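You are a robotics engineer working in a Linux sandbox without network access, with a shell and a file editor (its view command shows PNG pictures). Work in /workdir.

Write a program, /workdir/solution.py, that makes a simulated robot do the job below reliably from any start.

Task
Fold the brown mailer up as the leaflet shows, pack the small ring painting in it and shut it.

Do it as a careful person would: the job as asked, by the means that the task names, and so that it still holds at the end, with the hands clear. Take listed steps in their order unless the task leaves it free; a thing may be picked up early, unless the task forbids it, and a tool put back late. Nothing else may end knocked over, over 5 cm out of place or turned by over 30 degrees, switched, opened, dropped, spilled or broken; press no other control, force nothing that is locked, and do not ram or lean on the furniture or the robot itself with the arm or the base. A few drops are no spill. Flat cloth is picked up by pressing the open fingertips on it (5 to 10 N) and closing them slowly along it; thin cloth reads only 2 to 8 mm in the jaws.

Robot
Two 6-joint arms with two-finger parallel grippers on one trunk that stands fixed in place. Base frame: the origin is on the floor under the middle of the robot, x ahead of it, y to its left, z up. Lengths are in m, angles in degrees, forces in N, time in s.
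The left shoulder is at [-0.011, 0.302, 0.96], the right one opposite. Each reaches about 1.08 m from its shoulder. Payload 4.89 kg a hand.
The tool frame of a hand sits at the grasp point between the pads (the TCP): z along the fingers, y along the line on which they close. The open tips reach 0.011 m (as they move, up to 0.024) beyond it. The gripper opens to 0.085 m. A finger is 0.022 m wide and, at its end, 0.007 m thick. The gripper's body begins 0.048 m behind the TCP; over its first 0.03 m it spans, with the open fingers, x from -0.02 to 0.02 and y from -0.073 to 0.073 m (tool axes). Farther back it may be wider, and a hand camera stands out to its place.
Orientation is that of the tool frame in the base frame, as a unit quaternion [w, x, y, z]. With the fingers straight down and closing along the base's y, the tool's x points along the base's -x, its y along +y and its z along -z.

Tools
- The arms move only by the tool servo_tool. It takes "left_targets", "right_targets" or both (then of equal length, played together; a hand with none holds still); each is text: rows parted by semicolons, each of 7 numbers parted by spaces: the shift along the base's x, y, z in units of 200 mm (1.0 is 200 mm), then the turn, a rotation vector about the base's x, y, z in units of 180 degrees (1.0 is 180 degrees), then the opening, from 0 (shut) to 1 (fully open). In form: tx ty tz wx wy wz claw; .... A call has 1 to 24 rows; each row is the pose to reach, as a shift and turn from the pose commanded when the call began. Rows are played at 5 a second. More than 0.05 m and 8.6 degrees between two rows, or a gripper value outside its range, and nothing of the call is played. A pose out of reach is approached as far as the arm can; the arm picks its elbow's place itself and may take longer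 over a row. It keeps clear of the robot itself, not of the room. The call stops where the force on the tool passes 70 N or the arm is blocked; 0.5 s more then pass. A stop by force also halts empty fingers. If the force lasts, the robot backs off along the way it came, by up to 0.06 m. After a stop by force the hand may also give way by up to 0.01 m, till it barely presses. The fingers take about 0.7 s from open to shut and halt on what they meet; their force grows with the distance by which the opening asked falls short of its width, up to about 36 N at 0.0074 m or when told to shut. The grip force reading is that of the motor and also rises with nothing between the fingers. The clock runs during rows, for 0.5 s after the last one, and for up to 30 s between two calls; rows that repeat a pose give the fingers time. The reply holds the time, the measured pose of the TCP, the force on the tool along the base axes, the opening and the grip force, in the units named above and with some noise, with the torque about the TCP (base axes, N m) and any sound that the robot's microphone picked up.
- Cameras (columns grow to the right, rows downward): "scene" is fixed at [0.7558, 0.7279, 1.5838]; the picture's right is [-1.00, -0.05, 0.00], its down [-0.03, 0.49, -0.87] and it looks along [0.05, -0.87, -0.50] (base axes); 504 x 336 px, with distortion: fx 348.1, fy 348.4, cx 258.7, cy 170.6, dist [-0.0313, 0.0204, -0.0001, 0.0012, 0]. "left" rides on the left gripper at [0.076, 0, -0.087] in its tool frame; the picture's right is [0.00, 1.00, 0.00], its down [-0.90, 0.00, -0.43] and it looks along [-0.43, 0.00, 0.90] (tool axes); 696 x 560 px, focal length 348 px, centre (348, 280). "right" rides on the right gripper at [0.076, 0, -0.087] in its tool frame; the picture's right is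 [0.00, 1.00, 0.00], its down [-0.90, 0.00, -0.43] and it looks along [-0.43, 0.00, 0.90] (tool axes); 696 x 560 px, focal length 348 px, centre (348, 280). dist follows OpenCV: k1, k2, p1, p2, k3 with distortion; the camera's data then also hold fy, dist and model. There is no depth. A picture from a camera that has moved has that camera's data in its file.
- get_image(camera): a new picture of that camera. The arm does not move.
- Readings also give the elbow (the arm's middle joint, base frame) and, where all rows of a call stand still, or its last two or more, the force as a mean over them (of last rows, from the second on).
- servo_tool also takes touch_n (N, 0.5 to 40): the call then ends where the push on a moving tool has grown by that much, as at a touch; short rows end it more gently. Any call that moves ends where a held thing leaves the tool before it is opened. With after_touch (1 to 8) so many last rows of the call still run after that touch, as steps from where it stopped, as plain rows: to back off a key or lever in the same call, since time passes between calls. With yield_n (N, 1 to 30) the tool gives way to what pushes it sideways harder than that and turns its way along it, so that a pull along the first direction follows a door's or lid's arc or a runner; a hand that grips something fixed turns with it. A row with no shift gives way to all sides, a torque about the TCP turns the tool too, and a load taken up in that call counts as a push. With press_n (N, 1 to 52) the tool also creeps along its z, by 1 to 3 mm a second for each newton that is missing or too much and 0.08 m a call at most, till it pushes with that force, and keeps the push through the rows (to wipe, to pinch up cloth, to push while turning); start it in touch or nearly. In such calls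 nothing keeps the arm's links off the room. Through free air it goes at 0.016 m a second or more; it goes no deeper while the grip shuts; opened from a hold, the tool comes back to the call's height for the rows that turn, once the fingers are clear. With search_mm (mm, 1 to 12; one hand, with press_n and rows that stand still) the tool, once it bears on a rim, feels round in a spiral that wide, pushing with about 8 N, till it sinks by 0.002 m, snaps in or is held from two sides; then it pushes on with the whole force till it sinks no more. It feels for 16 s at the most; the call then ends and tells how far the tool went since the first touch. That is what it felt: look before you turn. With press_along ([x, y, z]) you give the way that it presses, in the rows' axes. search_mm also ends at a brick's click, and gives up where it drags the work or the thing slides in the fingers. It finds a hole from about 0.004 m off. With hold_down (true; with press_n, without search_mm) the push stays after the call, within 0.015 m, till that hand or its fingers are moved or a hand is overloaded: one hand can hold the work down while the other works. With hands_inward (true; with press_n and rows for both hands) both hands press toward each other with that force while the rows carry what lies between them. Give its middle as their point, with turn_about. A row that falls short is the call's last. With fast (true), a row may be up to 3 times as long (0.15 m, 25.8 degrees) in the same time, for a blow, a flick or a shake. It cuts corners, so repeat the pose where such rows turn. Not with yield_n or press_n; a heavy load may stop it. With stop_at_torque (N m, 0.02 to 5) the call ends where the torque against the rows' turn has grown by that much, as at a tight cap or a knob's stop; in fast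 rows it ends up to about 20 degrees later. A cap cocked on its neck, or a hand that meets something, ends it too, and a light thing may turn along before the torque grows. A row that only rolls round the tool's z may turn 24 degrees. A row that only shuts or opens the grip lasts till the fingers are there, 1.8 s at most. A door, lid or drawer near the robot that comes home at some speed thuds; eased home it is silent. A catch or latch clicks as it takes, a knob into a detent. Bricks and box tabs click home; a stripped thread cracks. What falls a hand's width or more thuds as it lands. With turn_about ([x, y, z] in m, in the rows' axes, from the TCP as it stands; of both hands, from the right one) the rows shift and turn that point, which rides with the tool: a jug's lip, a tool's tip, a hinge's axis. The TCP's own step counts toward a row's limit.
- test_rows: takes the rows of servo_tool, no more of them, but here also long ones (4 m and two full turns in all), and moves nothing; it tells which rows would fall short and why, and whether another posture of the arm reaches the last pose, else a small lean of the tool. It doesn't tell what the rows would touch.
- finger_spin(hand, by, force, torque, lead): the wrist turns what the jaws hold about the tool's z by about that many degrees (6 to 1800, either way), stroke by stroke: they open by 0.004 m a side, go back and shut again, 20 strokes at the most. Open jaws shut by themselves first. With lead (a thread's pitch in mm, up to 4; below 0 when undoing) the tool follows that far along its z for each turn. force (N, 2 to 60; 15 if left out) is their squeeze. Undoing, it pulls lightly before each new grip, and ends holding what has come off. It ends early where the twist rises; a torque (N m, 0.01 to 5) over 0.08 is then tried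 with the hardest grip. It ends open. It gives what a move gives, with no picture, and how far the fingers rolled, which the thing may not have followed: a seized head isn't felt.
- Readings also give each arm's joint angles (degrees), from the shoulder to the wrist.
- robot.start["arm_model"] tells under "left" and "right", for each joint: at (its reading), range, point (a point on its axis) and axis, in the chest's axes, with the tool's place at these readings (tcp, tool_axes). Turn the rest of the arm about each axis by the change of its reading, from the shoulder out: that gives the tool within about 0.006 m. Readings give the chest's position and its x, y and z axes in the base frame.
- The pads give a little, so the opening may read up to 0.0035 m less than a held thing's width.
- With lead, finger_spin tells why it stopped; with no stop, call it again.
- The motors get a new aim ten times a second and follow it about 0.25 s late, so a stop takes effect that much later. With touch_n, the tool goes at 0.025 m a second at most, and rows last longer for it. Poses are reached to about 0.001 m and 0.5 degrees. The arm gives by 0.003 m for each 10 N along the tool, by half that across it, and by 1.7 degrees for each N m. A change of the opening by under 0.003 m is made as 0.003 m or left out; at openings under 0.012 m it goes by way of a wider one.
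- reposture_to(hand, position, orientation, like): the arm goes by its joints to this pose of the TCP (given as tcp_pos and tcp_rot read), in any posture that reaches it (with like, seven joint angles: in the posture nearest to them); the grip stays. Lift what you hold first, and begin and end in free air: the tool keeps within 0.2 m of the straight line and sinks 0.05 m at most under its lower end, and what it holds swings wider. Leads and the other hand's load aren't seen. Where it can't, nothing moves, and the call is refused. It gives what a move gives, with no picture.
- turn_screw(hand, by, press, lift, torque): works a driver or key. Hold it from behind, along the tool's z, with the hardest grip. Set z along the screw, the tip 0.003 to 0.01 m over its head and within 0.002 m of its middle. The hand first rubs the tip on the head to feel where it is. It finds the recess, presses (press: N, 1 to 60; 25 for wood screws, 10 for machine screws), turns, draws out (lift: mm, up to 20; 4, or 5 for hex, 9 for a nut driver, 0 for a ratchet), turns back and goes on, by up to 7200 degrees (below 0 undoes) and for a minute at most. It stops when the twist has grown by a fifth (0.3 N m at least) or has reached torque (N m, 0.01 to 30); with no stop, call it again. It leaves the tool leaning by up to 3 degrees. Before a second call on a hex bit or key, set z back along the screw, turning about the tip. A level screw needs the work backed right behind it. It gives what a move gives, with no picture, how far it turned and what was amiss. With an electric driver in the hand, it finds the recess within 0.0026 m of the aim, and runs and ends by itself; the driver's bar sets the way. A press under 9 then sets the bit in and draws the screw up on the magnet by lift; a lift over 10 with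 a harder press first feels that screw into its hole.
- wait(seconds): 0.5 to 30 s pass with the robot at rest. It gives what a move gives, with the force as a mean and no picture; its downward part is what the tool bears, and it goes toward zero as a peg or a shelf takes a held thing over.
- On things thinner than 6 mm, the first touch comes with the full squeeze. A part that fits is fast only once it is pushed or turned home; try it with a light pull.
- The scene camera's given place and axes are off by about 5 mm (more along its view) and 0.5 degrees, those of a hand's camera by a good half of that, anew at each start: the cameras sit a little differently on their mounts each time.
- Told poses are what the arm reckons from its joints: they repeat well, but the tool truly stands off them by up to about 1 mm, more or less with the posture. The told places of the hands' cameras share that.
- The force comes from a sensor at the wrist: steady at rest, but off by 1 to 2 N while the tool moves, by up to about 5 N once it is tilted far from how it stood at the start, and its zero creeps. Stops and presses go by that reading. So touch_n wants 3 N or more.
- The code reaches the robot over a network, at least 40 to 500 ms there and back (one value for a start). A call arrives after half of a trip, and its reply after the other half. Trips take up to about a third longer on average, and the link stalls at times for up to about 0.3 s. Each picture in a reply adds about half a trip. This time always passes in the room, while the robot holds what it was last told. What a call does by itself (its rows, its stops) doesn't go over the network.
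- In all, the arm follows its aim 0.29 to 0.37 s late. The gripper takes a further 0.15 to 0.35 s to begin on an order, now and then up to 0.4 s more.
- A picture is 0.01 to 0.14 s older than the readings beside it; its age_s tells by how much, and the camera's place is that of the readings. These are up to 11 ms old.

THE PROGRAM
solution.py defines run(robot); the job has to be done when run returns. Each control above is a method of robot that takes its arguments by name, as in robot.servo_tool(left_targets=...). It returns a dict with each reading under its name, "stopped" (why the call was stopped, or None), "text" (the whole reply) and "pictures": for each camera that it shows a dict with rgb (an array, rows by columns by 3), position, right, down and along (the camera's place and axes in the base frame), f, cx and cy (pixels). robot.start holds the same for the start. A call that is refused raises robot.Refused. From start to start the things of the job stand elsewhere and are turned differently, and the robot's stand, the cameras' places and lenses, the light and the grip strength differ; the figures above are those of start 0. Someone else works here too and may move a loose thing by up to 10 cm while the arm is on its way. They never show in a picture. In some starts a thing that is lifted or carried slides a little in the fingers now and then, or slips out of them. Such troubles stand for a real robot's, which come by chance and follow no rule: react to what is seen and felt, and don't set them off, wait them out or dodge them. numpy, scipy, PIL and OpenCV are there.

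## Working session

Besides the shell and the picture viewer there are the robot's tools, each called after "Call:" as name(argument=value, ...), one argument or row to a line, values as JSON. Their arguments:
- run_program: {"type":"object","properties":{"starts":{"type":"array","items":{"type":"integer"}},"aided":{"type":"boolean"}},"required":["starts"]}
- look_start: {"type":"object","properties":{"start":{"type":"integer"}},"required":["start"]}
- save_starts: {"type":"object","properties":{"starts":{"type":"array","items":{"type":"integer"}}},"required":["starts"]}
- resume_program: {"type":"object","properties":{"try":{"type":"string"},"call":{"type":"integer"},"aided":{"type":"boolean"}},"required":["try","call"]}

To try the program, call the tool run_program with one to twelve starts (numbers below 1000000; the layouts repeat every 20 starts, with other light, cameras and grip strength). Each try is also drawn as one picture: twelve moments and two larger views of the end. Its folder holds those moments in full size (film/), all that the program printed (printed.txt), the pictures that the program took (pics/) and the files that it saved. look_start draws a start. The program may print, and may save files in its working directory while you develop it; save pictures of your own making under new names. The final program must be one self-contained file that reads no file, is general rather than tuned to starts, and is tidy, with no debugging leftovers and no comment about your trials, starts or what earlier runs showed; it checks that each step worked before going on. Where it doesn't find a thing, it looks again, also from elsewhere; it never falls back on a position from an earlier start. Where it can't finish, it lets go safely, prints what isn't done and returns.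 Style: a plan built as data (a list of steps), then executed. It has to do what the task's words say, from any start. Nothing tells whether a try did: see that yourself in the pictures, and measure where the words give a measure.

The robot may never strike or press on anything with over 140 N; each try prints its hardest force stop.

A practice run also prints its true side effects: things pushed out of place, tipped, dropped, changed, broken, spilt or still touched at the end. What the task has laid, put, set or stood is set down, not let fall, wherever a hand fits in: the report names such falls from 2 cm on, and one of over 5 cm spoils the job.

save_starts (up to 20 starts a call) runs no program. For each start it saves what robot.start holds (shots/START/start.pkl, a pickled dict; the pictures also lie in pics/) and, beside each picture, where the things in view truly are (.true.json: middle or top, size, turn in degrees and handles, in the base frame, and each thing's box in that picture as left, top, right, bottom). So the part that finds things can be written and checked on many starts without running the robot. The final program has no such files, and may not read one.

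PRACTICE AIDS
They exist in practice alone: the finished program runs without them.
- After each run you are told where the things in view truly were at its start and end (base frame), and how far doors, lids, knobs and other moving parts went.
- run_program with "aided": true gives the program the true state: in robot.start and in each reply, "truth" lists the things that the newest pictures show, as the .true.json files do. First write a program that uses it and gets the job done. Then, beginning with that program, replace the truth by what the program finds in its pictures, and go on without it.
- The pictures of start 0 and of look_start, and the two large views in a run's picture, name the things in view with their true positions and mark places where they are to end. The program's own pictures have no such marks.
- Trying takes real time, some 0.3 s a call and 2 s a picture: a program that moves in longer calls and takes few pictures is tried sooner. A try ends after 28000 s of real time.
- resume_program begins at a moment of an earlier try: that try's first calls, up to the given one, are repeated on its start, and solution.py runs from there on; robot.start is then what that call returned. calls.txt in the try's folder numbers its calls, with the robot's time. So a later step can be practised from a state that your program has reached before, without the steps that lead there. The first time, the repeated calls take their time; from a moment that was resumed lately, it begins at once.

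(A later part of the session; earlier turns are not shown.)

```bash
cd /workdir; ls; ls exp src runs | head -120; cat src/10_geo.py src/20_rig.py src/30_model.py
```

```text
__pycache__
base0.py
coll.py
devlib.py
edge0.py
edges.json
exp
geo.py
lib.py
mk.sh
mont.py
ov.py
pics
py
runs
shots
solution.py
src
start0
v
exp:
common.py
dry.py
e10.py
e11.py
e12.py
e13.py
e14.py
e15.py
e16.py
e17.py
e18.py
e19.py
e20.py
e21.py
e22.py
e23.py
e24.py
e25.py
e26.py
e27.py
far.py
plan1.py
plan2.py
t1.py
t2.py

runs:
002_start0
003_start9
004_start9
005_start9
006_start9
007_start9
008_start2
009_start2
010_start2
011_start2
012_start2
013_start2
014_start2
015_start2
016_start2
017_start2
018_start2
019_start2
020_start2
021_start2
022_start2
023_start2
024_start2
025_start2
026_start2
027_start2
028_start2
029_start2
030_start2
031_start2
032_start2
033_start2
034_start2
035_start2
036_start2
037_start2

src:
10_geo.py
20_rig.py
30_model.py
import cv2
import numpy as np
from scipy import ndimage, optimize
from scipy.spatial import distance
from scipy.spatial.transform import Rotation

# ---------------------------------------------------------------- geometry

UP = np.array([0.0, 0.0, 1.0])
MM = 0.001


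class Trouble(Exception):
    """A step did not work and cannot be put right."""


def unit(v):
    v = np.asarray(v, float)
    return v / np.linalg.norm(v)


def cosd(angle):
    return np.cos(np.radians(angle))


def sind(angle):
    return np.sin(np.radians(angle))


def wrap(angle):
    return (angle + 180.0) % 360.0 - 180.0


def heading(angle):
    return np.array([cosd(angle), sind(angle), 0.0])


def bearing(v):
    return np.degrees(np.arctan2(v[1], v[0]))


def turning(axis, angle):
    """Rotation matrix for `angle` degrees about the unit vector `axis`."""
    x, y, z = axis
    k = np.array([[0, -z, y], [z, 0, -x], [-y, x, 0]])
    return np.eye(3) + sind(angle) * k + (1 - cosd(angle)) * k @ k


def rotvec(matrix):
    return Rotation.from_matrix(matrix).as_rotvec()


def from_rotvec(vector):
    return Rotation.from_rotvec(vector).as_matrix()


def tool_axes(fingers, camera_side):
    """Tool orientation from the way the fingers point and the side the camera is on."""
    z = unit(fingers)
    x = unit(camera_side - z * (camera_side @ z))
    return np.column_stack([x, np.cross(z, x), z])


class Frame:
    """A level frame on the counter; local coordinates are in mm."""

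    def __init__(self, origin, yaw):
        self.origin = np.array(origin, float)
        self.yaw = yaw
        self.axes = turning(UP, yaw)
        self.u, self.v = self.axes[:, 0], self.axes[:, 1]

    def at(self, u, v, z=0.0):
        return self.to_base([u, v, z])

    def to_base(self, points):
        return self.origin + MM * np.asarray(points, float) @ self.axes.T

    def to_local(self, points):
        return (np.asarray(points, float) - self.origin) @ self.axes / MM

    def shifted(self, u, v, turn=0.0):
        return Frame(self.at(u, v), self.yaw + turn)


# ---------------------------------------------------------------- the robot

FULL_OPEN = 85.0        # mm
PAD_HALF_WIDTH = 11.0   # mm
TIP_THICKNESS = 7.0     # mm
ROW_SHIFT = 0.045       # m
ROW_TURN = 7.9          # degrees
ROWS_PER_CALL = 22
ARM_GAP = 35.0          # mm that the robot keeps between its arms

# Balls that cover an arm: (count, radius) for each link from the foot out, and (x, y, z, radius)
# in the tool's axes for the gripper behind its fingers. Radii and places are in mm.
LINK_BALLS = [(2, 75), (2, 75), (6, 60), (2, 65), (7, 48), (2, 50), (2, 50), (3, 42)]
GRIPPER_BALLS = np.array([(0, 45, -60, 22), (0, -45, -60, 22), (0, 0, -65, 25), (78, 0, -96, 20)])
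BODY_RADII = np.r_[[radius for count, radius in LINK_BALLS for _ in range(count)], GRIPPER_BALLS[:, 3]]


def tip_reach(opening):
    """How far (mm) the fingertips stand beyond the TCP at this opening (mm)."""
    return np.sqrt(57.5 ** 2 - (opening / 2 - 5.7) ** 2) - 33.0


def tip_pose(point, axes, opening=0.0, x=0.0, y=0.0):
    """The hand pose that puts the spot (x, y) of the fingertips' end plane on `point`."""
    return point - MM * axes @ [x, y, tip_reach(opening)], axes, opening


def moved(pose, shift):
    return pose[0] + shift, pose[1], pose[2]


def opened(pose, opening):
    return pose[0], pose[1], opening


def densify(start, poses, shift=ROW_SHIFT, turn=ROW_TURN):
    """Rows that lead from `start` through `poses` in steps no longer than given."""
    rows = []
    for pose in poses:
        step, spin = pose[0] - start[0], rotvec(pose[1] @ start[1].T)
        count = int(max(1, np.ceil(np.linalg.norm(step) / shift - 1e-6),
                        np.ceil(np.degrees(np.linalg.norm(spin)) / turn - 1e-6)))
        for part in np.arange(1, count + 1) / count:
            rows.append((start[0] + part * step, from_rotvec(part * spin) @ start[1], pose[2]))
        start = pose
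    return rows


class Arm:
    """Kinematics of one arm, used to choose between ways of doing a move."""

    def __init__(self, model, chest):
        self.used = [i for i, axis in enumerate(model["axis"]) if np.any(axis)]
        self.zero = np.array(model["at"])[self.used]
        self.range = np.array(model["range"])[self.used]
        self.points = np.array(model["point"])[self.used] + chest
        self.axes = np.array([unit(model["axis"][i]) for i in self.used])
        self.tcp = np.array(model["tcp"]) + chest
        self.tool = np.array(model["tool_axes"]).T
        self.base = self.points[0]

    def forward(self, joints):
        """TCP, tool axes, and the point and axis of every joint."""
        turn, shift, points, axes = np.eye(3), np.zeros(3), [], []
        for point, axis, angle in zip(self.points, self.axes, joints - self.zero):
            points.append(turn @ point + shift)
            axes.append(turn @ axis)
            turn = turn @ turning(axis, angle)
            shift = points[-1] - turn @ point
        return turn @ self.tcp + shift, turn @ self.tool, np.array(points), np.array(axes)

    def solve(self, joints, pose):
        """Joint angles near `joints` that give the pose, or None."""
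        for _ in range(12):
            tcp, tool, points, axes = self.forward(joints)
            delta = pose[1] @ tool.T
            spin = 0.5 * np.array([delta[2, 1] - delta[1, 2], delta[0, 2] - delta[2, 0],
                                   delta[1, 0] - delta[0, 1]])
            error = np.r_[pose[0] - tcp, 0.3 * spin]
            if error @ error < 1e-7:
                return joints
            jacobian = np.vstack([np.cross(axes, tcp - points).T, 0.3 * axes.T])
            step = np.linalg.solve(jacobian.T @ jacobian + 1e-6 * np.eye(6), jacobian.T @ error)
            joints = joints + np.degrees(step / max(1.0, np.abs(step).max() / 0.3))
        return None

    def slack(self, joints):
        """Degrees left to the nearest joint limit or to the wrist's singularity."""
        wrist = min(abs(joints[4]), 180 - abs(joints[4])) - 10
        return min((joints - self.range[:, 0]).min(), (self.range[:, 1] - joints).min(), wrist)

    def body(self, joints):
        """Centres of the balls that cover the arm and its gripper; their radii are BODY_RADII."""
        tcp, tool, p, axes = self.forward(joints)
        elbow = p[2] + axes[2] * ((p[1] - p[2]) @ axes[2])
        chain = np.array([p[0] - 0.15 * UP, p[0], p[1], elbow, p[2], p[3], p[4], p[5], tcp - 0.1 * tool[:, 2]])
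        links = [chain[i] + np.outer(np.arange(1, count + 1) / count, chain[i + 1] - chain[i])
                 for i, (count, _) in enumerate(LINK_BALLS)]
        return np.vstack(links + [tcp + MM * GRIPPER_BALLS[:, :3] @ tool.T])


class Room:
    """What the arms keep clear of. The edge's frame has u along the counter's edge and v into it."""

    def __init__(self):
        self.edge = None
        self.posts = {}     # name -> (place, radius in mm, height in mm)

    def clearance(self, centres, radii):
        """Least gap (mm) between these balls and the counter or what stands on it."""
        local = self.edge.to_local(centres)
        gaps = [np.hypot(np.minimum(local[:, 1], 0), np.maximum(local[:, 2], 0))]
        for place, radius, height in self.posts.values():
            beside = np.linalg.norm((centres - place)[:, :2], axis=1) / MM - radius
            gaps.append(np.hypot(np.maximum(beside, 0), np.maximum(local[:, 2] - height, 0)))
        return (np.min(gaps, axis=0) - radii).min()


class Hand:
    """One arm with its gripper and camera. A pose is (TCP in m, tool axes, opening in mm)."""

    def __init__(self, robot, name, start, room):
        self.robot, self.name, self.room, self.other = robot, name, room, None
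        self.arm = Arm(start["arm_model"][name], np.array(start["chest position"]))
        self.reply, self.holding = robot.start, False
        self.pose = self.measured(min(FULL_OPEN, self.width))

    def read(self, key):
        return self.reply[f"{self.name}_{key}"]

    def measured(self, opening):
        w, x, y, z = self.read("tcp_rot")
        return np.array(self.read("tcp_pos")), Rotation.from_quat([x, y, z, w]).as_matrix(), opening

    @property
    def width(self):
        return self.read("gripper_width") / MM

    @property
    def joints(self):
        return np.array(self.read("joint angles"))[self.arm.used]

    @property
    def force(self):
        return np.array(self.reply.get(f"{self.name}_mean force", self.read("ft_force")))

    def play(self, rows, **options):
        """Play rows, in as many calls as they need; tell why they stopped early, if they did."""
        while rows:
            chunk, rows = rows[:ROWS_PER_CALL], rows[ROWS_PER_CALL:]
            text = ";".join(
                " ".join(f"{x:.5f}" for x in (*(p - self.pose[0]) / 0.2,
                                              *rotvec(axes @ self.pose[1].T) / np.pi, opening / FULL_OPEN))
                for p, axes, opening in chunk)
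            self.reply = self.robot.servo_tool(**{f"{self.name}_targets": text}, **options)
            short = [f"{key}: {value}" for key, value in self.reply.items() if "out of reach" in key]
            why = self.reply["stopped"] or (short[0] if short else None)
            self.pose = self.measured(chunk[-1][2]) if why or "press_n" in options else chunk[-1]
            if why and "left the tool" in why and not self.holding:
                # Card that pried the fingers apart has sprung free: nothing was lost.
                row = int(why.split("row")[1].split()[0])
                rows = densify(self.pose, chunk[row - 1:row]) + chunk[row:] + rows
            elif why:
                return why
        return None

    def move(self, *poses, shift=ROW_SHIFT, turn=ROW_TURN, settle=0):
        """Go through the poses on straight lines; the move has to run to its end."""
        rows = densify(self.pose, poses, shift, turn)
        why = self.play(rows + rows[-1:] * settle)
        if why:
            raise Trouble(f"the {self.name} hand was stopped ({why})")

    def touch(self, pose, force=4.0):
        """Move toward the pose until the tool meets something; tell whether it did."""
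        return self.play(densify(self.pose, [pose]), touch_n=force) is not None

    def track(self, joints, rows):
        """Joint angles along the rows, and the least room on the way (degrees, or half the mm to a thing)."""
        trail, room = [], np.inf
        other = self.other.arm.body(self.other.joints)
        for row in rows:
            joints = self.arm.solve(joints, row)
            if joints is None:
                return None, -np.inf
            trail.append(joints)
            balls = self.arm.body(joints)
            gaps = distance.cdist(balls, other) / MM - BODY_RADII[:, None] - BODY_RADII
            gap = min(gaps.min() - ARM_GAP, self.room.clearance(balls[4:], BODY_RADII[4:]))
            room = min(room, self.arm.slack(joints), gap / 2)
        return trail, room

    def swing(self, start, joints, goal, then=()):
        """Best rows from `start` to `goal`, rolling the wrist whichever way leaves room for `then`."""
        tilt = np.cross(start[1][:, 2], goal[1][:, 2])
        angle = np.arctan2(np.linalg.norm(tilt), start[1][:, 2] @ goal[1][:, 2])
        tilt = tilt / max(np.linalg.norm(tilt), 1e-9) * angle
        rest = (from_rotvec(tilt) @ start[1]).T @ goal[1]
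        roll = bearing(rest[:, 0])
        best = None, None, -np.inf
        for roll in (roll, roll - 360 * np.sign(roll)):
            count = int(1 + max(np.linalg.norm(goal[0] - start[0]) / ROW_SHIFT,
                                np.hypot(np.degrees(angle), roll) / ROW_TURN))
            rows = [(start[0] + part * (goal[0] - start[0]),
                     from_rotvec(part * tilt) @ start[1] @ turning(UP, part * roll), goal[2])
                    for part in np.arange(1, count + 1) / count]
            trail, room = self.track(joints, rows + densify(goal, then))
            if room > best[2]:
                best = rows, trail, room
            if room > 8:
                break
        return best

    def route(self, goal, then=(), before=(), after=()):
        """Rows via `before` to `goal` and on via `after`, and the room they and the poses `then` leave."""
        lead = densify(self.pose, before)
        trail, _ = self.track(self.joints, [self.pose] + lead)
        if trail is None:
            return None, -np.inf
        rows, _, room = self.swing(lead[-1] if lead else self.pose, trail[-1], goal, [*after, *then])
        return rows and [*lead, *rows, *after], room

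    def travel(self, goal, then=(), before=(), after=()):
        rows, room = self.route(goal, then, before, after)
        if room < 0:
            raise Trouble(f"the {self.name} arm cannot reach where it is needed")
        self.move(*rows)

    def grip(self, opening):
        """Open or shut the fingers where they are."""
        self.play([opened(self.pose, opening)] * 3)

    def press_down(self, force):
        """Keep pushing down with this force until the hand is next moved."""
        self.play([self.pose] * 4, press_n=force, press_along=[0, 0, -1], hold_down=True)

    def rise(self, height):
        """Let the aim come back to where the tool is, then go straight up by `height` mm."""
        self.move(moved(self.pose, UP * height * MM))


# ---------------------------------------------------------------- the mailer

# The flat blank in mm: u runs along the base, v toward the lid. Side +1 lies at +u, side -1 at -u.
CARD = 3.0
BASE_U, BASE_V, WALL = 93.2, 61.5, 53.0
SLOT_U, SLOT_V = (84.7, 89.3), (19.8, 45.1)
LID_U, LID_HINGE_V, FLAP_HINGE_V = 82.0, 114.5, 234.0


def mirrored(half):
    return half + [(-u, v) for u, v in reversed(half)]


def make_panels():
    """name -> (parent, point on the hinge, hinge axis, outline); a positive angle folds inward."""
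    notch = [(10.5 * cosd(a), -114.5 + 10.5 * sind(a)) for a in (0, 30, 60, 85)]
    flap_corner = [(56 + 22 * cosd(a), 259.3 + 22 * sind(a)) for a in (0, 22, 45, 68, 90)]
    panels = {
        "base": (None, None, None, mirrored([(BASE_U, -BASE_V), (BASE_U, BASE_V)])),
        "front": ("base", (0, -BASE_V), (-1, 0), mirrored(notch[::-1] + [(90, -114.5), (90, -BASE_V)])),
        "back": ("base", (0, BASE_V), (1, 0), mirrored([(90, BASE_V), (90, LID_HINGE_V)])),
        "lid": ("back", (0, LID_HINGE_V), (1, 0), mirrored([(LID_U, LID_HINGE_V), (LID_U, FLAP_HINGE_V)])),
        "flap": ("lid", (0, FLAP_HINGE_V), (1, 0), mirrored([(78, FLAP_HINGE_V)] + flap_corner)),
    }
    ear = [(90, 64.3), (144, 64.3), (147.8, 68.5), (147.8, 96.8), (123.5, 110.3), (90, 112.4)]
    sides = {
        "front ear": ("front", 90, [(u, -v) for u, v in reversed(ear)]),
        "back ear": ("back", 90, ear),
        "outer": ("base", BASE_U, [(BASE_U, -63.3), (146.2, -63.3), (146.2, 63.3), (BASE_U, 63.3)]),
        "top": ("outer", 146.2, [(146.2, -59), (153.1, -58.7), (153.1, 58.7), (146.2, 59)]),
        "inner": ("top", 153.1, [(153.1, -58.7), (205, -55.8), (205, 55.8), (153.1, 58.7)]),
        "wing": ("lid", LID_U, [(LID_U, 117.5), (90, 119), (101, 127.5), (112, 141), (126.7, 167.5),
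                                (126.7, 212), (LID_U, 228)]),
    }
    for side in (1, -1):
        for name, (parent, hinge_u, outline) in sides.items():
            parent = (parent, side) if parent in sides else parent
            panels[name, side] = (parent, (side * hinge_u, 0), (0, -side),
                                  [(side * u, v) for u, v in outline][::side])
    return panels


PANELS = make_panels()


def fold(angles):
    """name -> (rotation, shift) that takes flat coordinates (z from the underside) to folded ones."""
    placed = {"base": (np.eye(3), np.zeros(3))}
    for name, (parent, point, axis, _) in PANELS.items():
        if parent is not None:
            turn, shift = placed[parent]
            pivot, own = np.array([*point, CARD / 2]), turning([*axis, 0], angles.get(name, 0.0))
            placed[name] = turn @ own, turn @ (pivot - own @ pivot) + shift
    return placed
```

```bash
cd /workdir; cat devlib.py mk.sh exp/common.py; for f in e15 e20 e21 e22 e27; do echo "#### $f"; cat exp/$f.py; done
```

```text
# ---- development only
import json, pickle, os, time
np.set_printoptions(suppress=True,precision=4,linewidth=200)
ONLY=[]
def things(r):
    t=r['truth']; t=t['things'] if isinstance(t,dict) else t
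    return {x['name']:x for x in t}
def angles(r):
    if 'truth' not in r: return ''
    T=things(r); m=T.get('brown mailer',{})
    return ', '.join('%s %.0f'%(k[13:].replace('right','R').replace('left','L').replace(' wall',''),v['now']) for k,v in sorted(T.items()) if 'now' in v and abs(v['now'])>1.5 and (not ONLY or ONLY[0] in k or k.endswith(('front wall','back wall'))))+' '+str((m.get('centre'),m.get('yaw'),m.get('tilt')))
def truebox(r):
    T=things(r); ref={'brown mailer':('centre',0,0),'brown mailer back wall':('pivot',0,61.5),'brown mailer front wall':('pivot',0,-61.5),'brown mailer left outer wall':('pivot',-93.2,0),'brown mailer right outer wall':('pivot',93.2,0)}
    A=[];Bq=[]; ys=[np.radians(T['brown mailer']['yaw'])]
    for k,(f,u,v) in ref.items():
        if k in T: A.append([u/1000,v/1000]); Bq.append(T[k][f][:2])
    yaw=ys[0]; A=np.array(A);Bq=np.array(Bq)
    if len(A)>=4:
        a=A-A.mean(0); b=Bq-Bq.mean(0); y2=np.arctan2((a[:,0]*b[:,1]-a[:,1]*b[:,0]).sum(),(a*b).sum()); yaw=yaw+0.5*((y2-yaw+np.pi)%(2*np.pi)-np.pi)
    R=np.array([[np.cos(yaw),-np.sin(yaw)],[np.sin(yaw),np.cos(yaw)]])
    return Frame([*(Bq-A@R.T).mean(0),0.911],np.degrees(yaw))
def startdata(k): return pickle.load(open(f'/workdir/shots/{k%20}/start.pkl','rb'))
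def trueedge(k):
    "origin at the foot of the left base; u along the edge to the right, v into the counter"
    a,c=json.load(open('/workdir/edges.json'))[str(k%20)]; n=heading(a); L=np.array([0.06,0.42,0.911])
    return Frame(L+n*(c-n@L),a-90)
def say(h,tag='',fr=None):
    r=h.reply; F=h.force; p=h.measured(0); t=p[0]+p[1][:,2]*tip_reach(h.width)*MM
    extra={k:v for k,v in r.items() if not k.startswith(('left','right','chest')) and k not in('text','t','truth','pictures','stopped')}
    if fr: t=fr.to_local(t); F=F@fr.axes
    print('%-10s t%.0f %s tip'%(tag,r['t'],h.name[0]),np.round(t,1 if fr else 4),'w%.1f F'%h.width,np.round(F,1),angles(r),extra or '',(r['stopped'] or '')[:60])
#!/bin/bash
# mk.sh exp.py : library + development helpers + experiment
cd /workdir; cat src/[1-8]*.py devlib.py exp/common.py "$@" > solution.py; python3 -m py_compile solution.py
class W: pass
def setup(robot,k):
    w=W(); S=startdata(k); w.robot=robot
    w.room=Room(); w.L=Hand(robot,'left',S,w.room); w.R=Hand(robot,'right',S,w.room); w.E=w.room.edge=trueedge(k); w.L.other=w.R; w.R.other=w.L
    return w
def seebox(w,cam='scene'):
    r=w.robot.get_image(camera=cam); b=truebox(r)
    print('box',w.E.to_local(b.origin).round(1),'rel %.1f'%wrap(b.yaw-w.E.yaw),angles(r)); return b
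def drag(w,goal):
    h=w.R; box=truebox(h.reply) if 'truth' in h.reply else seebox(w)
    ax=tool_axes(-UP,w.E.v)
    h.travel(tip_pose(box.at(0,30,50),ax,0),after=[tip_pose(box.at(0,30,9),ax,0)])
    h.touch(tip_pose(box.at(0,30,-3),ax,0),5); h.press_down(17)
    for i in range(3):
        d=goal-truebox(h.reply).origin
        if np.linalg.norm(d)<0.004: break
        h.play(densify(h.pose,[moved(h.pose,d*1.12)],0.009),press_n=17,press_along=[0,0,-1],hold_down=True); say(h,'drag',w.E)
    h.rise(20); h.rise(100)
def ear_pose(box,side,end,angle=0,opening=0,back=0,skew=30,lift=0):
    R,t=fold({'front' if end<0 else 'back':angle})['front' if end<0 else 'back']
    f=-np.array([side*cosd(skew),end*sind(skew),0]); c=-np.array([-side*sind(skew),end*cosd(skew),0])
    p=np.array([side*116,end*85,1.5])-f*back
    ax=tool_axes(box.axes@R@f,box.axes@R@c)
    pos,ax,_=tip_pose(box.to_base(R@p+t+[0,0,lift]),ax,0)
    return pos,ax,opening
def fold_wall(w,box,side,end,top=145,hold=5):
    h=w.L
    arc=[ear_pose(box,side,end,a,lift=1.5*sind(min(a,90))) for a in np.arange(0,top+0.1,top/19)]
    h.move(*arc); say(h,'top',box)
    w.robot.wait(seconds=hold)
    h.move(*[ear_pose(box,side,end,a,lift=1.0) for a in np.linspace(top,86,9)[1:]]); say(h,'back',box)
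    h.grip(25); say(h,'open',box)
    h.move(ear_pose(box,side,end,86,25,back=60)); say(h,'out',box)
def pinch_pose(box,spot,beta,cam,opening=0,back=0,lift=0):
    out=heading(box.yaw+beta); ax=tool_axes(-out,cam*np.cross(UP,out))
    return tip_pose(box.at(*spot,1.5+lift)+out*back*MM,ax,0)[0],ax,opening
def about_centroid(a,b,n):
    ca,cb=a.at(0,58),b.at(0,58)
    return [Frame(ca+t*(cb-ca),a.yaw+t*(b.yaw-a.yaw)).shifted(0,-58) for t in np.linspace(0,1,n)]
def hold_base(w,box,side,u=-60,v=-12,force=22):
    h=w.R; best=None
    for cam in (-side,):
        ax=tool_axes(-UP*cosd(12)+side*box.u*sind(12),cam*box.u)
        P=lambda z: tip_pose(box.at(side*u,v,z),ax,0)
        up=moved(h.pose,UP*max(0,box.at(0,0,290)[2]-h.pose[0][2]))
        h.travel(P(270),before=[opened(up,0)],after=[P(9)])
    h.touch(P(-3),5); h.press_down(force); say(h,'hold',box)
def ear_push_pose(box,side,end,phi,r=42,pitch=42,wall=88,z=13,off=0):
    H=np.array([90,61.5+18/np.tan(np.radians(wall))]); d=np.array([cosd(phi),-sind(phi)]); n=np.array([sind(phi),cosd(phi)])
    c=H+r*d+n*(1.5+off+11*abs(n[1])+7*sind(pitch)*n[0])
    ax=tool_axes(-side*box.u*cosd(pitch)-UP*sind(pitch),-box.v)
    return tip_pose(box.at(side*c[0],end*c[1],z),ax,0)
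def fold_ear(w,box,side,end,top=145,hold=2):
    h=w.L; P=[ear_push_pose(box,side,end,a) for a in np.linspace(0,top,14)]
    s=ear_push_pose(box,side,end,0,off=16); out=side*box.u*MM
    h.travel(moved(s,out*60),then=[s]+P,after=[s]); 
    h.move(*P); say(h,'ear top',box)
    if hold: w.robot.wait(seconds=hold)
    h.move(moved(P[-1],out*125)); say(h,'ear out',box)
def side_pose(box,side,u,z,pitch,opening,v=-8):
    "the pad corner of the outer (lower) finger at (u, z)"
    f=-side*box.u*cosd(pitch)-UP*sind(pitch); b=-side*box.u*sind(pitch)+UP*cosd(pitch)
    ax=tool_axes(f,-box.v)
    return tip_pose(box.at(side*u,v,z)+b*opening/2*MM,ax,opening)

def wall_push(w,box,side,end):
    h=w.L; ax=tool_axes(-side*box.u*cosd(12)-UP*sind(12),-box.v)
    P=lambda u,v: tip_pose(box.at(side*u,end*v,34),ax,0)
    h.travel(P(135,95),after=[P(72,95)]); h.move(P(72,73),shift=0.008); say(h,'wall in',box)
    h.move(P(72,90),shift=0.006); h.move(P(150,95)); say(h,'wall out',box)
def roll_side(w,box,side):
    L=w.L; S=lambda *a,**k: side_pose(box,side,*a,**k)
    def arc(a,r=40,pitch=None):
        pitch=-8+8*min(a,60)/60; n=np.array([sind(a),-cosd(a)]); f=np.array([-cosd(pitch),-sind(pitch)]); b=np.array([-sind(pitch),cosd(pitch)])
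        c=np.array([93.2,1.5])+r*np.array([cosd(a),sind(a)])+n*(1.5+7*abs(n@b))
        return S(c[0],c[1],pitch,0)
    P=[arc(a) for a in np.linspace(0,90,10)]
    roll=[S(95,38,0,o) for o in (15,30,45)]+[S(95,38,p,45) for p in np.linspace(0,90,13)[1:]]
    L.travel(S(225,25,0,0),then=P+roll,after=[S(225,-15,0,0),S(215,-30,-5,0),S(135,-25,-8,0)]); say(L,'under',box)
    L.move(*P); say(L,'outer',box)
    L.move(*roll[:9]); say(L,'half',box)
    L.move(*roll[9:12]); say(L,'3/4',box)
    L.move(*roll[12:]); say(L,'vertical',box); seebox(w,'left')
    L.move(S(95,16,90,45),shift=0.008); say(L,'down',box); seebox(w,'left')
    L.play([S(95,16,90,o) for o in (40,35,30,25)]); say(L,'closing',box); seebox(w,'left')
    L.play([S(95,16,90,o) for o in (21,17,13)]); say(L,'closing',box)
    L.play([S(95,16,90,o) for o in (9,9,9)]); say(L,'closed',box); seebox(w,'left')
    L.grip(30); say(L,'opened',box); L.rise(70); seebox(w,'left')
def hold_any(w,box,spot,leans,cams,force=22,high=200):
    h=w.R; best=(None,-1e9)
    up=opened(moved(h.pose,UP*max(0,box.at(0,0,high)[2]-h.pose[0][2])),0)
    for lean in leans:
        for cam in cams:
            ax=tool_axes(-UP+lean,cam); P=lambda z: tip_pose(box.at(*spot,z),ax,0)
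            rows,room=h.route(P(high),before=[up],after=[P(9)])
            print('room',room)
            if room>best[1]: best=(rows,room,ax)
            if room>8: break
        if room>8: break
    h.move(*best[0]); h.touch(tip_pose(box.at(*spot,-3),best[2],0),5); h.press_down(force); say(h,'hold',box)
def far_ear_pose(box,side,end,phi,pitch=42,r=42,z=15,off=0,wall=82):
    H=np.array([90,61.5+18/np.tan(np.radians(wall))]); d=np.array([cosd(phi),-sind(phi)]); n=np.array([sind(phi),cosd(phi)])
    if end>0:
        c=H+r*d+n*(1.5+off+11*abs(n[1])+7*sind(pitch)*n[0])
        ax=tool_axes(-side*box.u*cosd(pitch)-UP*sind(pitch),box.v)
    else:
        c=H+r*d+n*(1.5+off+7*abs(n[1])+11*n[0]); z=26
        ax=tool_axes(-side*box.u*sind(5)-UP*cosd(5),side*box.u)
    return tip_pose(box.at(side*c[0],end*c[1],z),ax,0)
def keep_pose(box,side,u,z,opening,lean=10):
    ax=tool_axes(-side*box.u*sind(lean)-UP*cosd(lean),side*box.u)
    return tip_pose(box.at(side*u,0,z),ax,opening)
def left_hold_pose(box,side,z,u=62,lean=30):
    return tip_pose(box.at(side*u,0,z),tool_axes(-side*box.u*sind(lean)-UP*cosd(lean),-box.v),0)
def resync(h): h.pose=h.measured(h.pose[2])
#### e15
def run(robot):
    w=setup(robot,2); E=w.E; L=w.L; side=1
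    L.pose=opened(L.pose,0)
    goal=Frame(E.at(0,91),E.yaw-90); seebox(w)
    L.move(ear_pose(goal,side,-1,0,lift=0.7))
    fold_wall(w,goal,side,-1)
    box=seebox(w)
    P=[ear_pose(box,side,1,a) for a in range(0,135,7)]
    L.travel(ear_pose(box,side,1,0,40,back=70),before=[moved(L.pose,-0.08*E.v)],then=P,after=[ear_pose(box,side,1,0,40)]); say(L,'at ear',box)
    L.grip(0); say(L,'pinched',box)
    fold_wall(w,box,side,1)
    box=seebox(w)
    L.move(opened(moved(L.pose,-0.08*E.v),0))
    hold_base(w,box,side)
    fold_ear(w,box,side,1)
    fold_ear(w,box,side,-1)
    box=seebox(w,'left')
    wall_push(w,box,side,-1); wall_push(w,box,side,1)
    roll_side(w,box,side)
#### e20
def far_ear_pose(box,side,end,phi,pitch=42,r=42,z=15,off=0,wall=82):
    H=np.array([90,61.5+18/np.tan(np.radians(wall))]); d=np.array([cosd(phi),-sind(phi)]); n=np.array([sind(phi),cosd(phi)])
    if end>0:
        c=H+r*d+n*(1.5+off+11*abs(n[1])+7*sind(pitch)*n[0])
        ax=tool_axes(-side*box.u*cosd(pitch)-UP*sind(pitch),box.v)
    else:
        c=H+r*d+n*(1.5+off+7*abs(n[1])+11*n[0]); z=26
        ax=tool_axes(-side*box.u*sind(5)-UP*cosd(5),side*box.u)
    return tip_pose(box.at(side*c[0],end*c[1],z),ax,0)
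def keep_pose(box,side,u,z,opening,lean=10):
    ax=tool_axes(-side*box.u*sind(lean)-UP*cosd(lean),side*box.u)
    return tip_pose(box.at(side*u,0,z),ax,opening)
def left_hold_pose(box,side,z,u=62,lean=30):
    return tip_pose(box.at(side*u,0,z),tool_axes(-side*box.u*sind(lean)-UP*cosd(lean),-box.v),0)
def resync(h): h.pose=h.measured(h.pose[2])
def run(robot):
    w=setup(robot,2); E=w.E; L=w.L; R=w.R; side=1
    box=seebox(w)
    L.move(opened(moved(L.pose,-0.08*E.v),0))
    L.travel(left_hold_pose(box,1,110),after=[left_hold_pose(box,1,9)])
    L.touch(left_hold_pose(box,1,0),5); L.press_down(15); say(L,'hold',box)
    R.pose=opened(R.pose,0)
    for end in (1,-1):
        P=[far_ear_pose(box,-1,end,0,off=14)]+[far_ear_pose(box,-1,end,a) for a in np.linspace(0,140,13)]
        if end>0: print(box.to_local(R.pose[0])); R.travel(moved(P[0],UP*0.06+box.v*0.1),after=P[:1],then=P)
        else: R.travel(moved(P[0],UP*0.07),after=P[:1])
        R.move(*P[1:]); say(R,'ear',box); robot.wait(seconds=2)
        R.move(moved(P[-1],-box.u*0.06)); say(R,'ear out',box)
        if end>0: R.move(moved(R.pose,UP*0.05-box.u*0.01))
    R.rise(60); R.move(keep_pose(box,-1,96,80,44)); seebox(w,'right')
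    R.move(keep_pose(box,-1,96,56,44)); R.touch(keep_pose(box,-1,96,40,44),4); say(R,'on ears',box); seebox(w,'right')
    z=box.to_local(R.pose[0]+R.pose[1][:,2]*tip_reach(44)*MM)[2]; print(z)
    for u,dz,o in ((88,2,42),(80,4,42),(72,6,44),(66,7,46)):
        R.move(keep_pose(box,-1,u,z-dz,o)); say(R,'drag',box)
    R.press_down(20); say(R,'pressed',box); seebox(w,'right')
    L.rise(15); resync(L); L.rise(70); seebox(w,'left'); seebox(w)
#### e21
def far_ear_pose(box,side,end,phi,pitch=42,r=42,z=15,off=0,wall=82):
    H=np.array([90,61.5+18/np.tan(np.radians(wall))]); d=np.array([cosd(phi),-sind(phi)]); n=np.array([sind(phi),cosd(phi)])
    if end>0:
        c=H+r*d+n*(1.5+off+11*abs(n[1])+7*sind(pitch)*n[0])
        ax=tool_axes(-side*box.u*cosd(pitch)-UP*sind(pitch),box.v)
    else:
        c=H+r*d+n*(1.5+off+7*abs(n[1])+11*n[0]); z=26
        ax=tool_axes(-side*box.u*sind(5)-UP*cosd(5),side*box.u)
    return tip_pose(box.at(side*c[0],end*c[1],z),ax,0)
def keep_pose(box,side,u,z,opening,lean=10):
    ax=tool_axes(-side*box.u*sind(lean)-UP*cosd(lean),side*box.u)
    return tip_pose(box.at(side*u,0,z),ax,opening)
def left_hold_pose(box,side,z,u=62,lean=30):
    return tip_pose(box.at(side*u,0,z),tool_axes(-side*box.u*sind(lean)-UP*cosd(lean),-box.v),0)
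def resync(h): h.pose=h.measured(h.pose[2])
def run(robot):
    w=setup(robot,2); E=w.E; L=w.L; R=w.R; side=1
    box=seebox(w,'right'); L.pose=opened(L.pose,0)
    K=lambda u,z,o: keep_pose(box,-1,u,z,o,lean=5)
    R.move(K(92,80,80),K(92,64,80),settle=2); R.touch(K(92,45,80),4); say(R,'on ears',box); seebox(w,'right')
    z=box.to_local(R.pose[0]+R.pose[1][:,2]*tip_reach(80)*MM)[2]; print(z)
    for u,dz,o in ((87,3,76),(82,5,74),(77,7,74),(72,9,74)):
        R.move(K(u,z-dz,o)); say(R,'drag',box)
    seebox(w,'right')
    R.press_down(18); robot.wait(seconds=3); R.reply=robot.wait(seconds=0.5); say(R,'pressed',box); seebox(w,'right')
    L.rise(15); resync(L); L.rise(70); seebox(w,'left'); R.reply=L.reply; say(R,'alone',box)
#### e22
def run(robot):
    w=setup(robot,2); E=w.E; L=w.L; R=w.R; side=1
    box=seebox(w,'left'); L.pose=opened(L.pose,0)
    L.move(moved(L.pose,box.u*0.13))
    fold_ear(w,box,side,1); fold_ear(w,box,side,-1)
    box=seebox(w,'left')
    roll_side(w,box,side)
#### e27
def run(robot):
    ONLY.append("right"); w=setup(robot,2); E=w.E; L=w.L; R=w.R; side=1
    box=seebox(w,'left'); L.pose=opened(L.pose,0); R.pose=opened(R.pose,74)
    for i in range(9):
        R.move(opened(moved(R.pose,UP*1.2*MM),min(85,74+3.1*(i//2))),settle=1); say(R,'ease',box); print(box.axes.T@R.read('ft_force'),R.reply['left_ft_force'])
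    for i in range(3):
        L.move(moved(L.pose,-UP*2*MM),settle=1); say(L,'press',box)
    R.rise(40); L.rise(40); seebox(w,'left')
```

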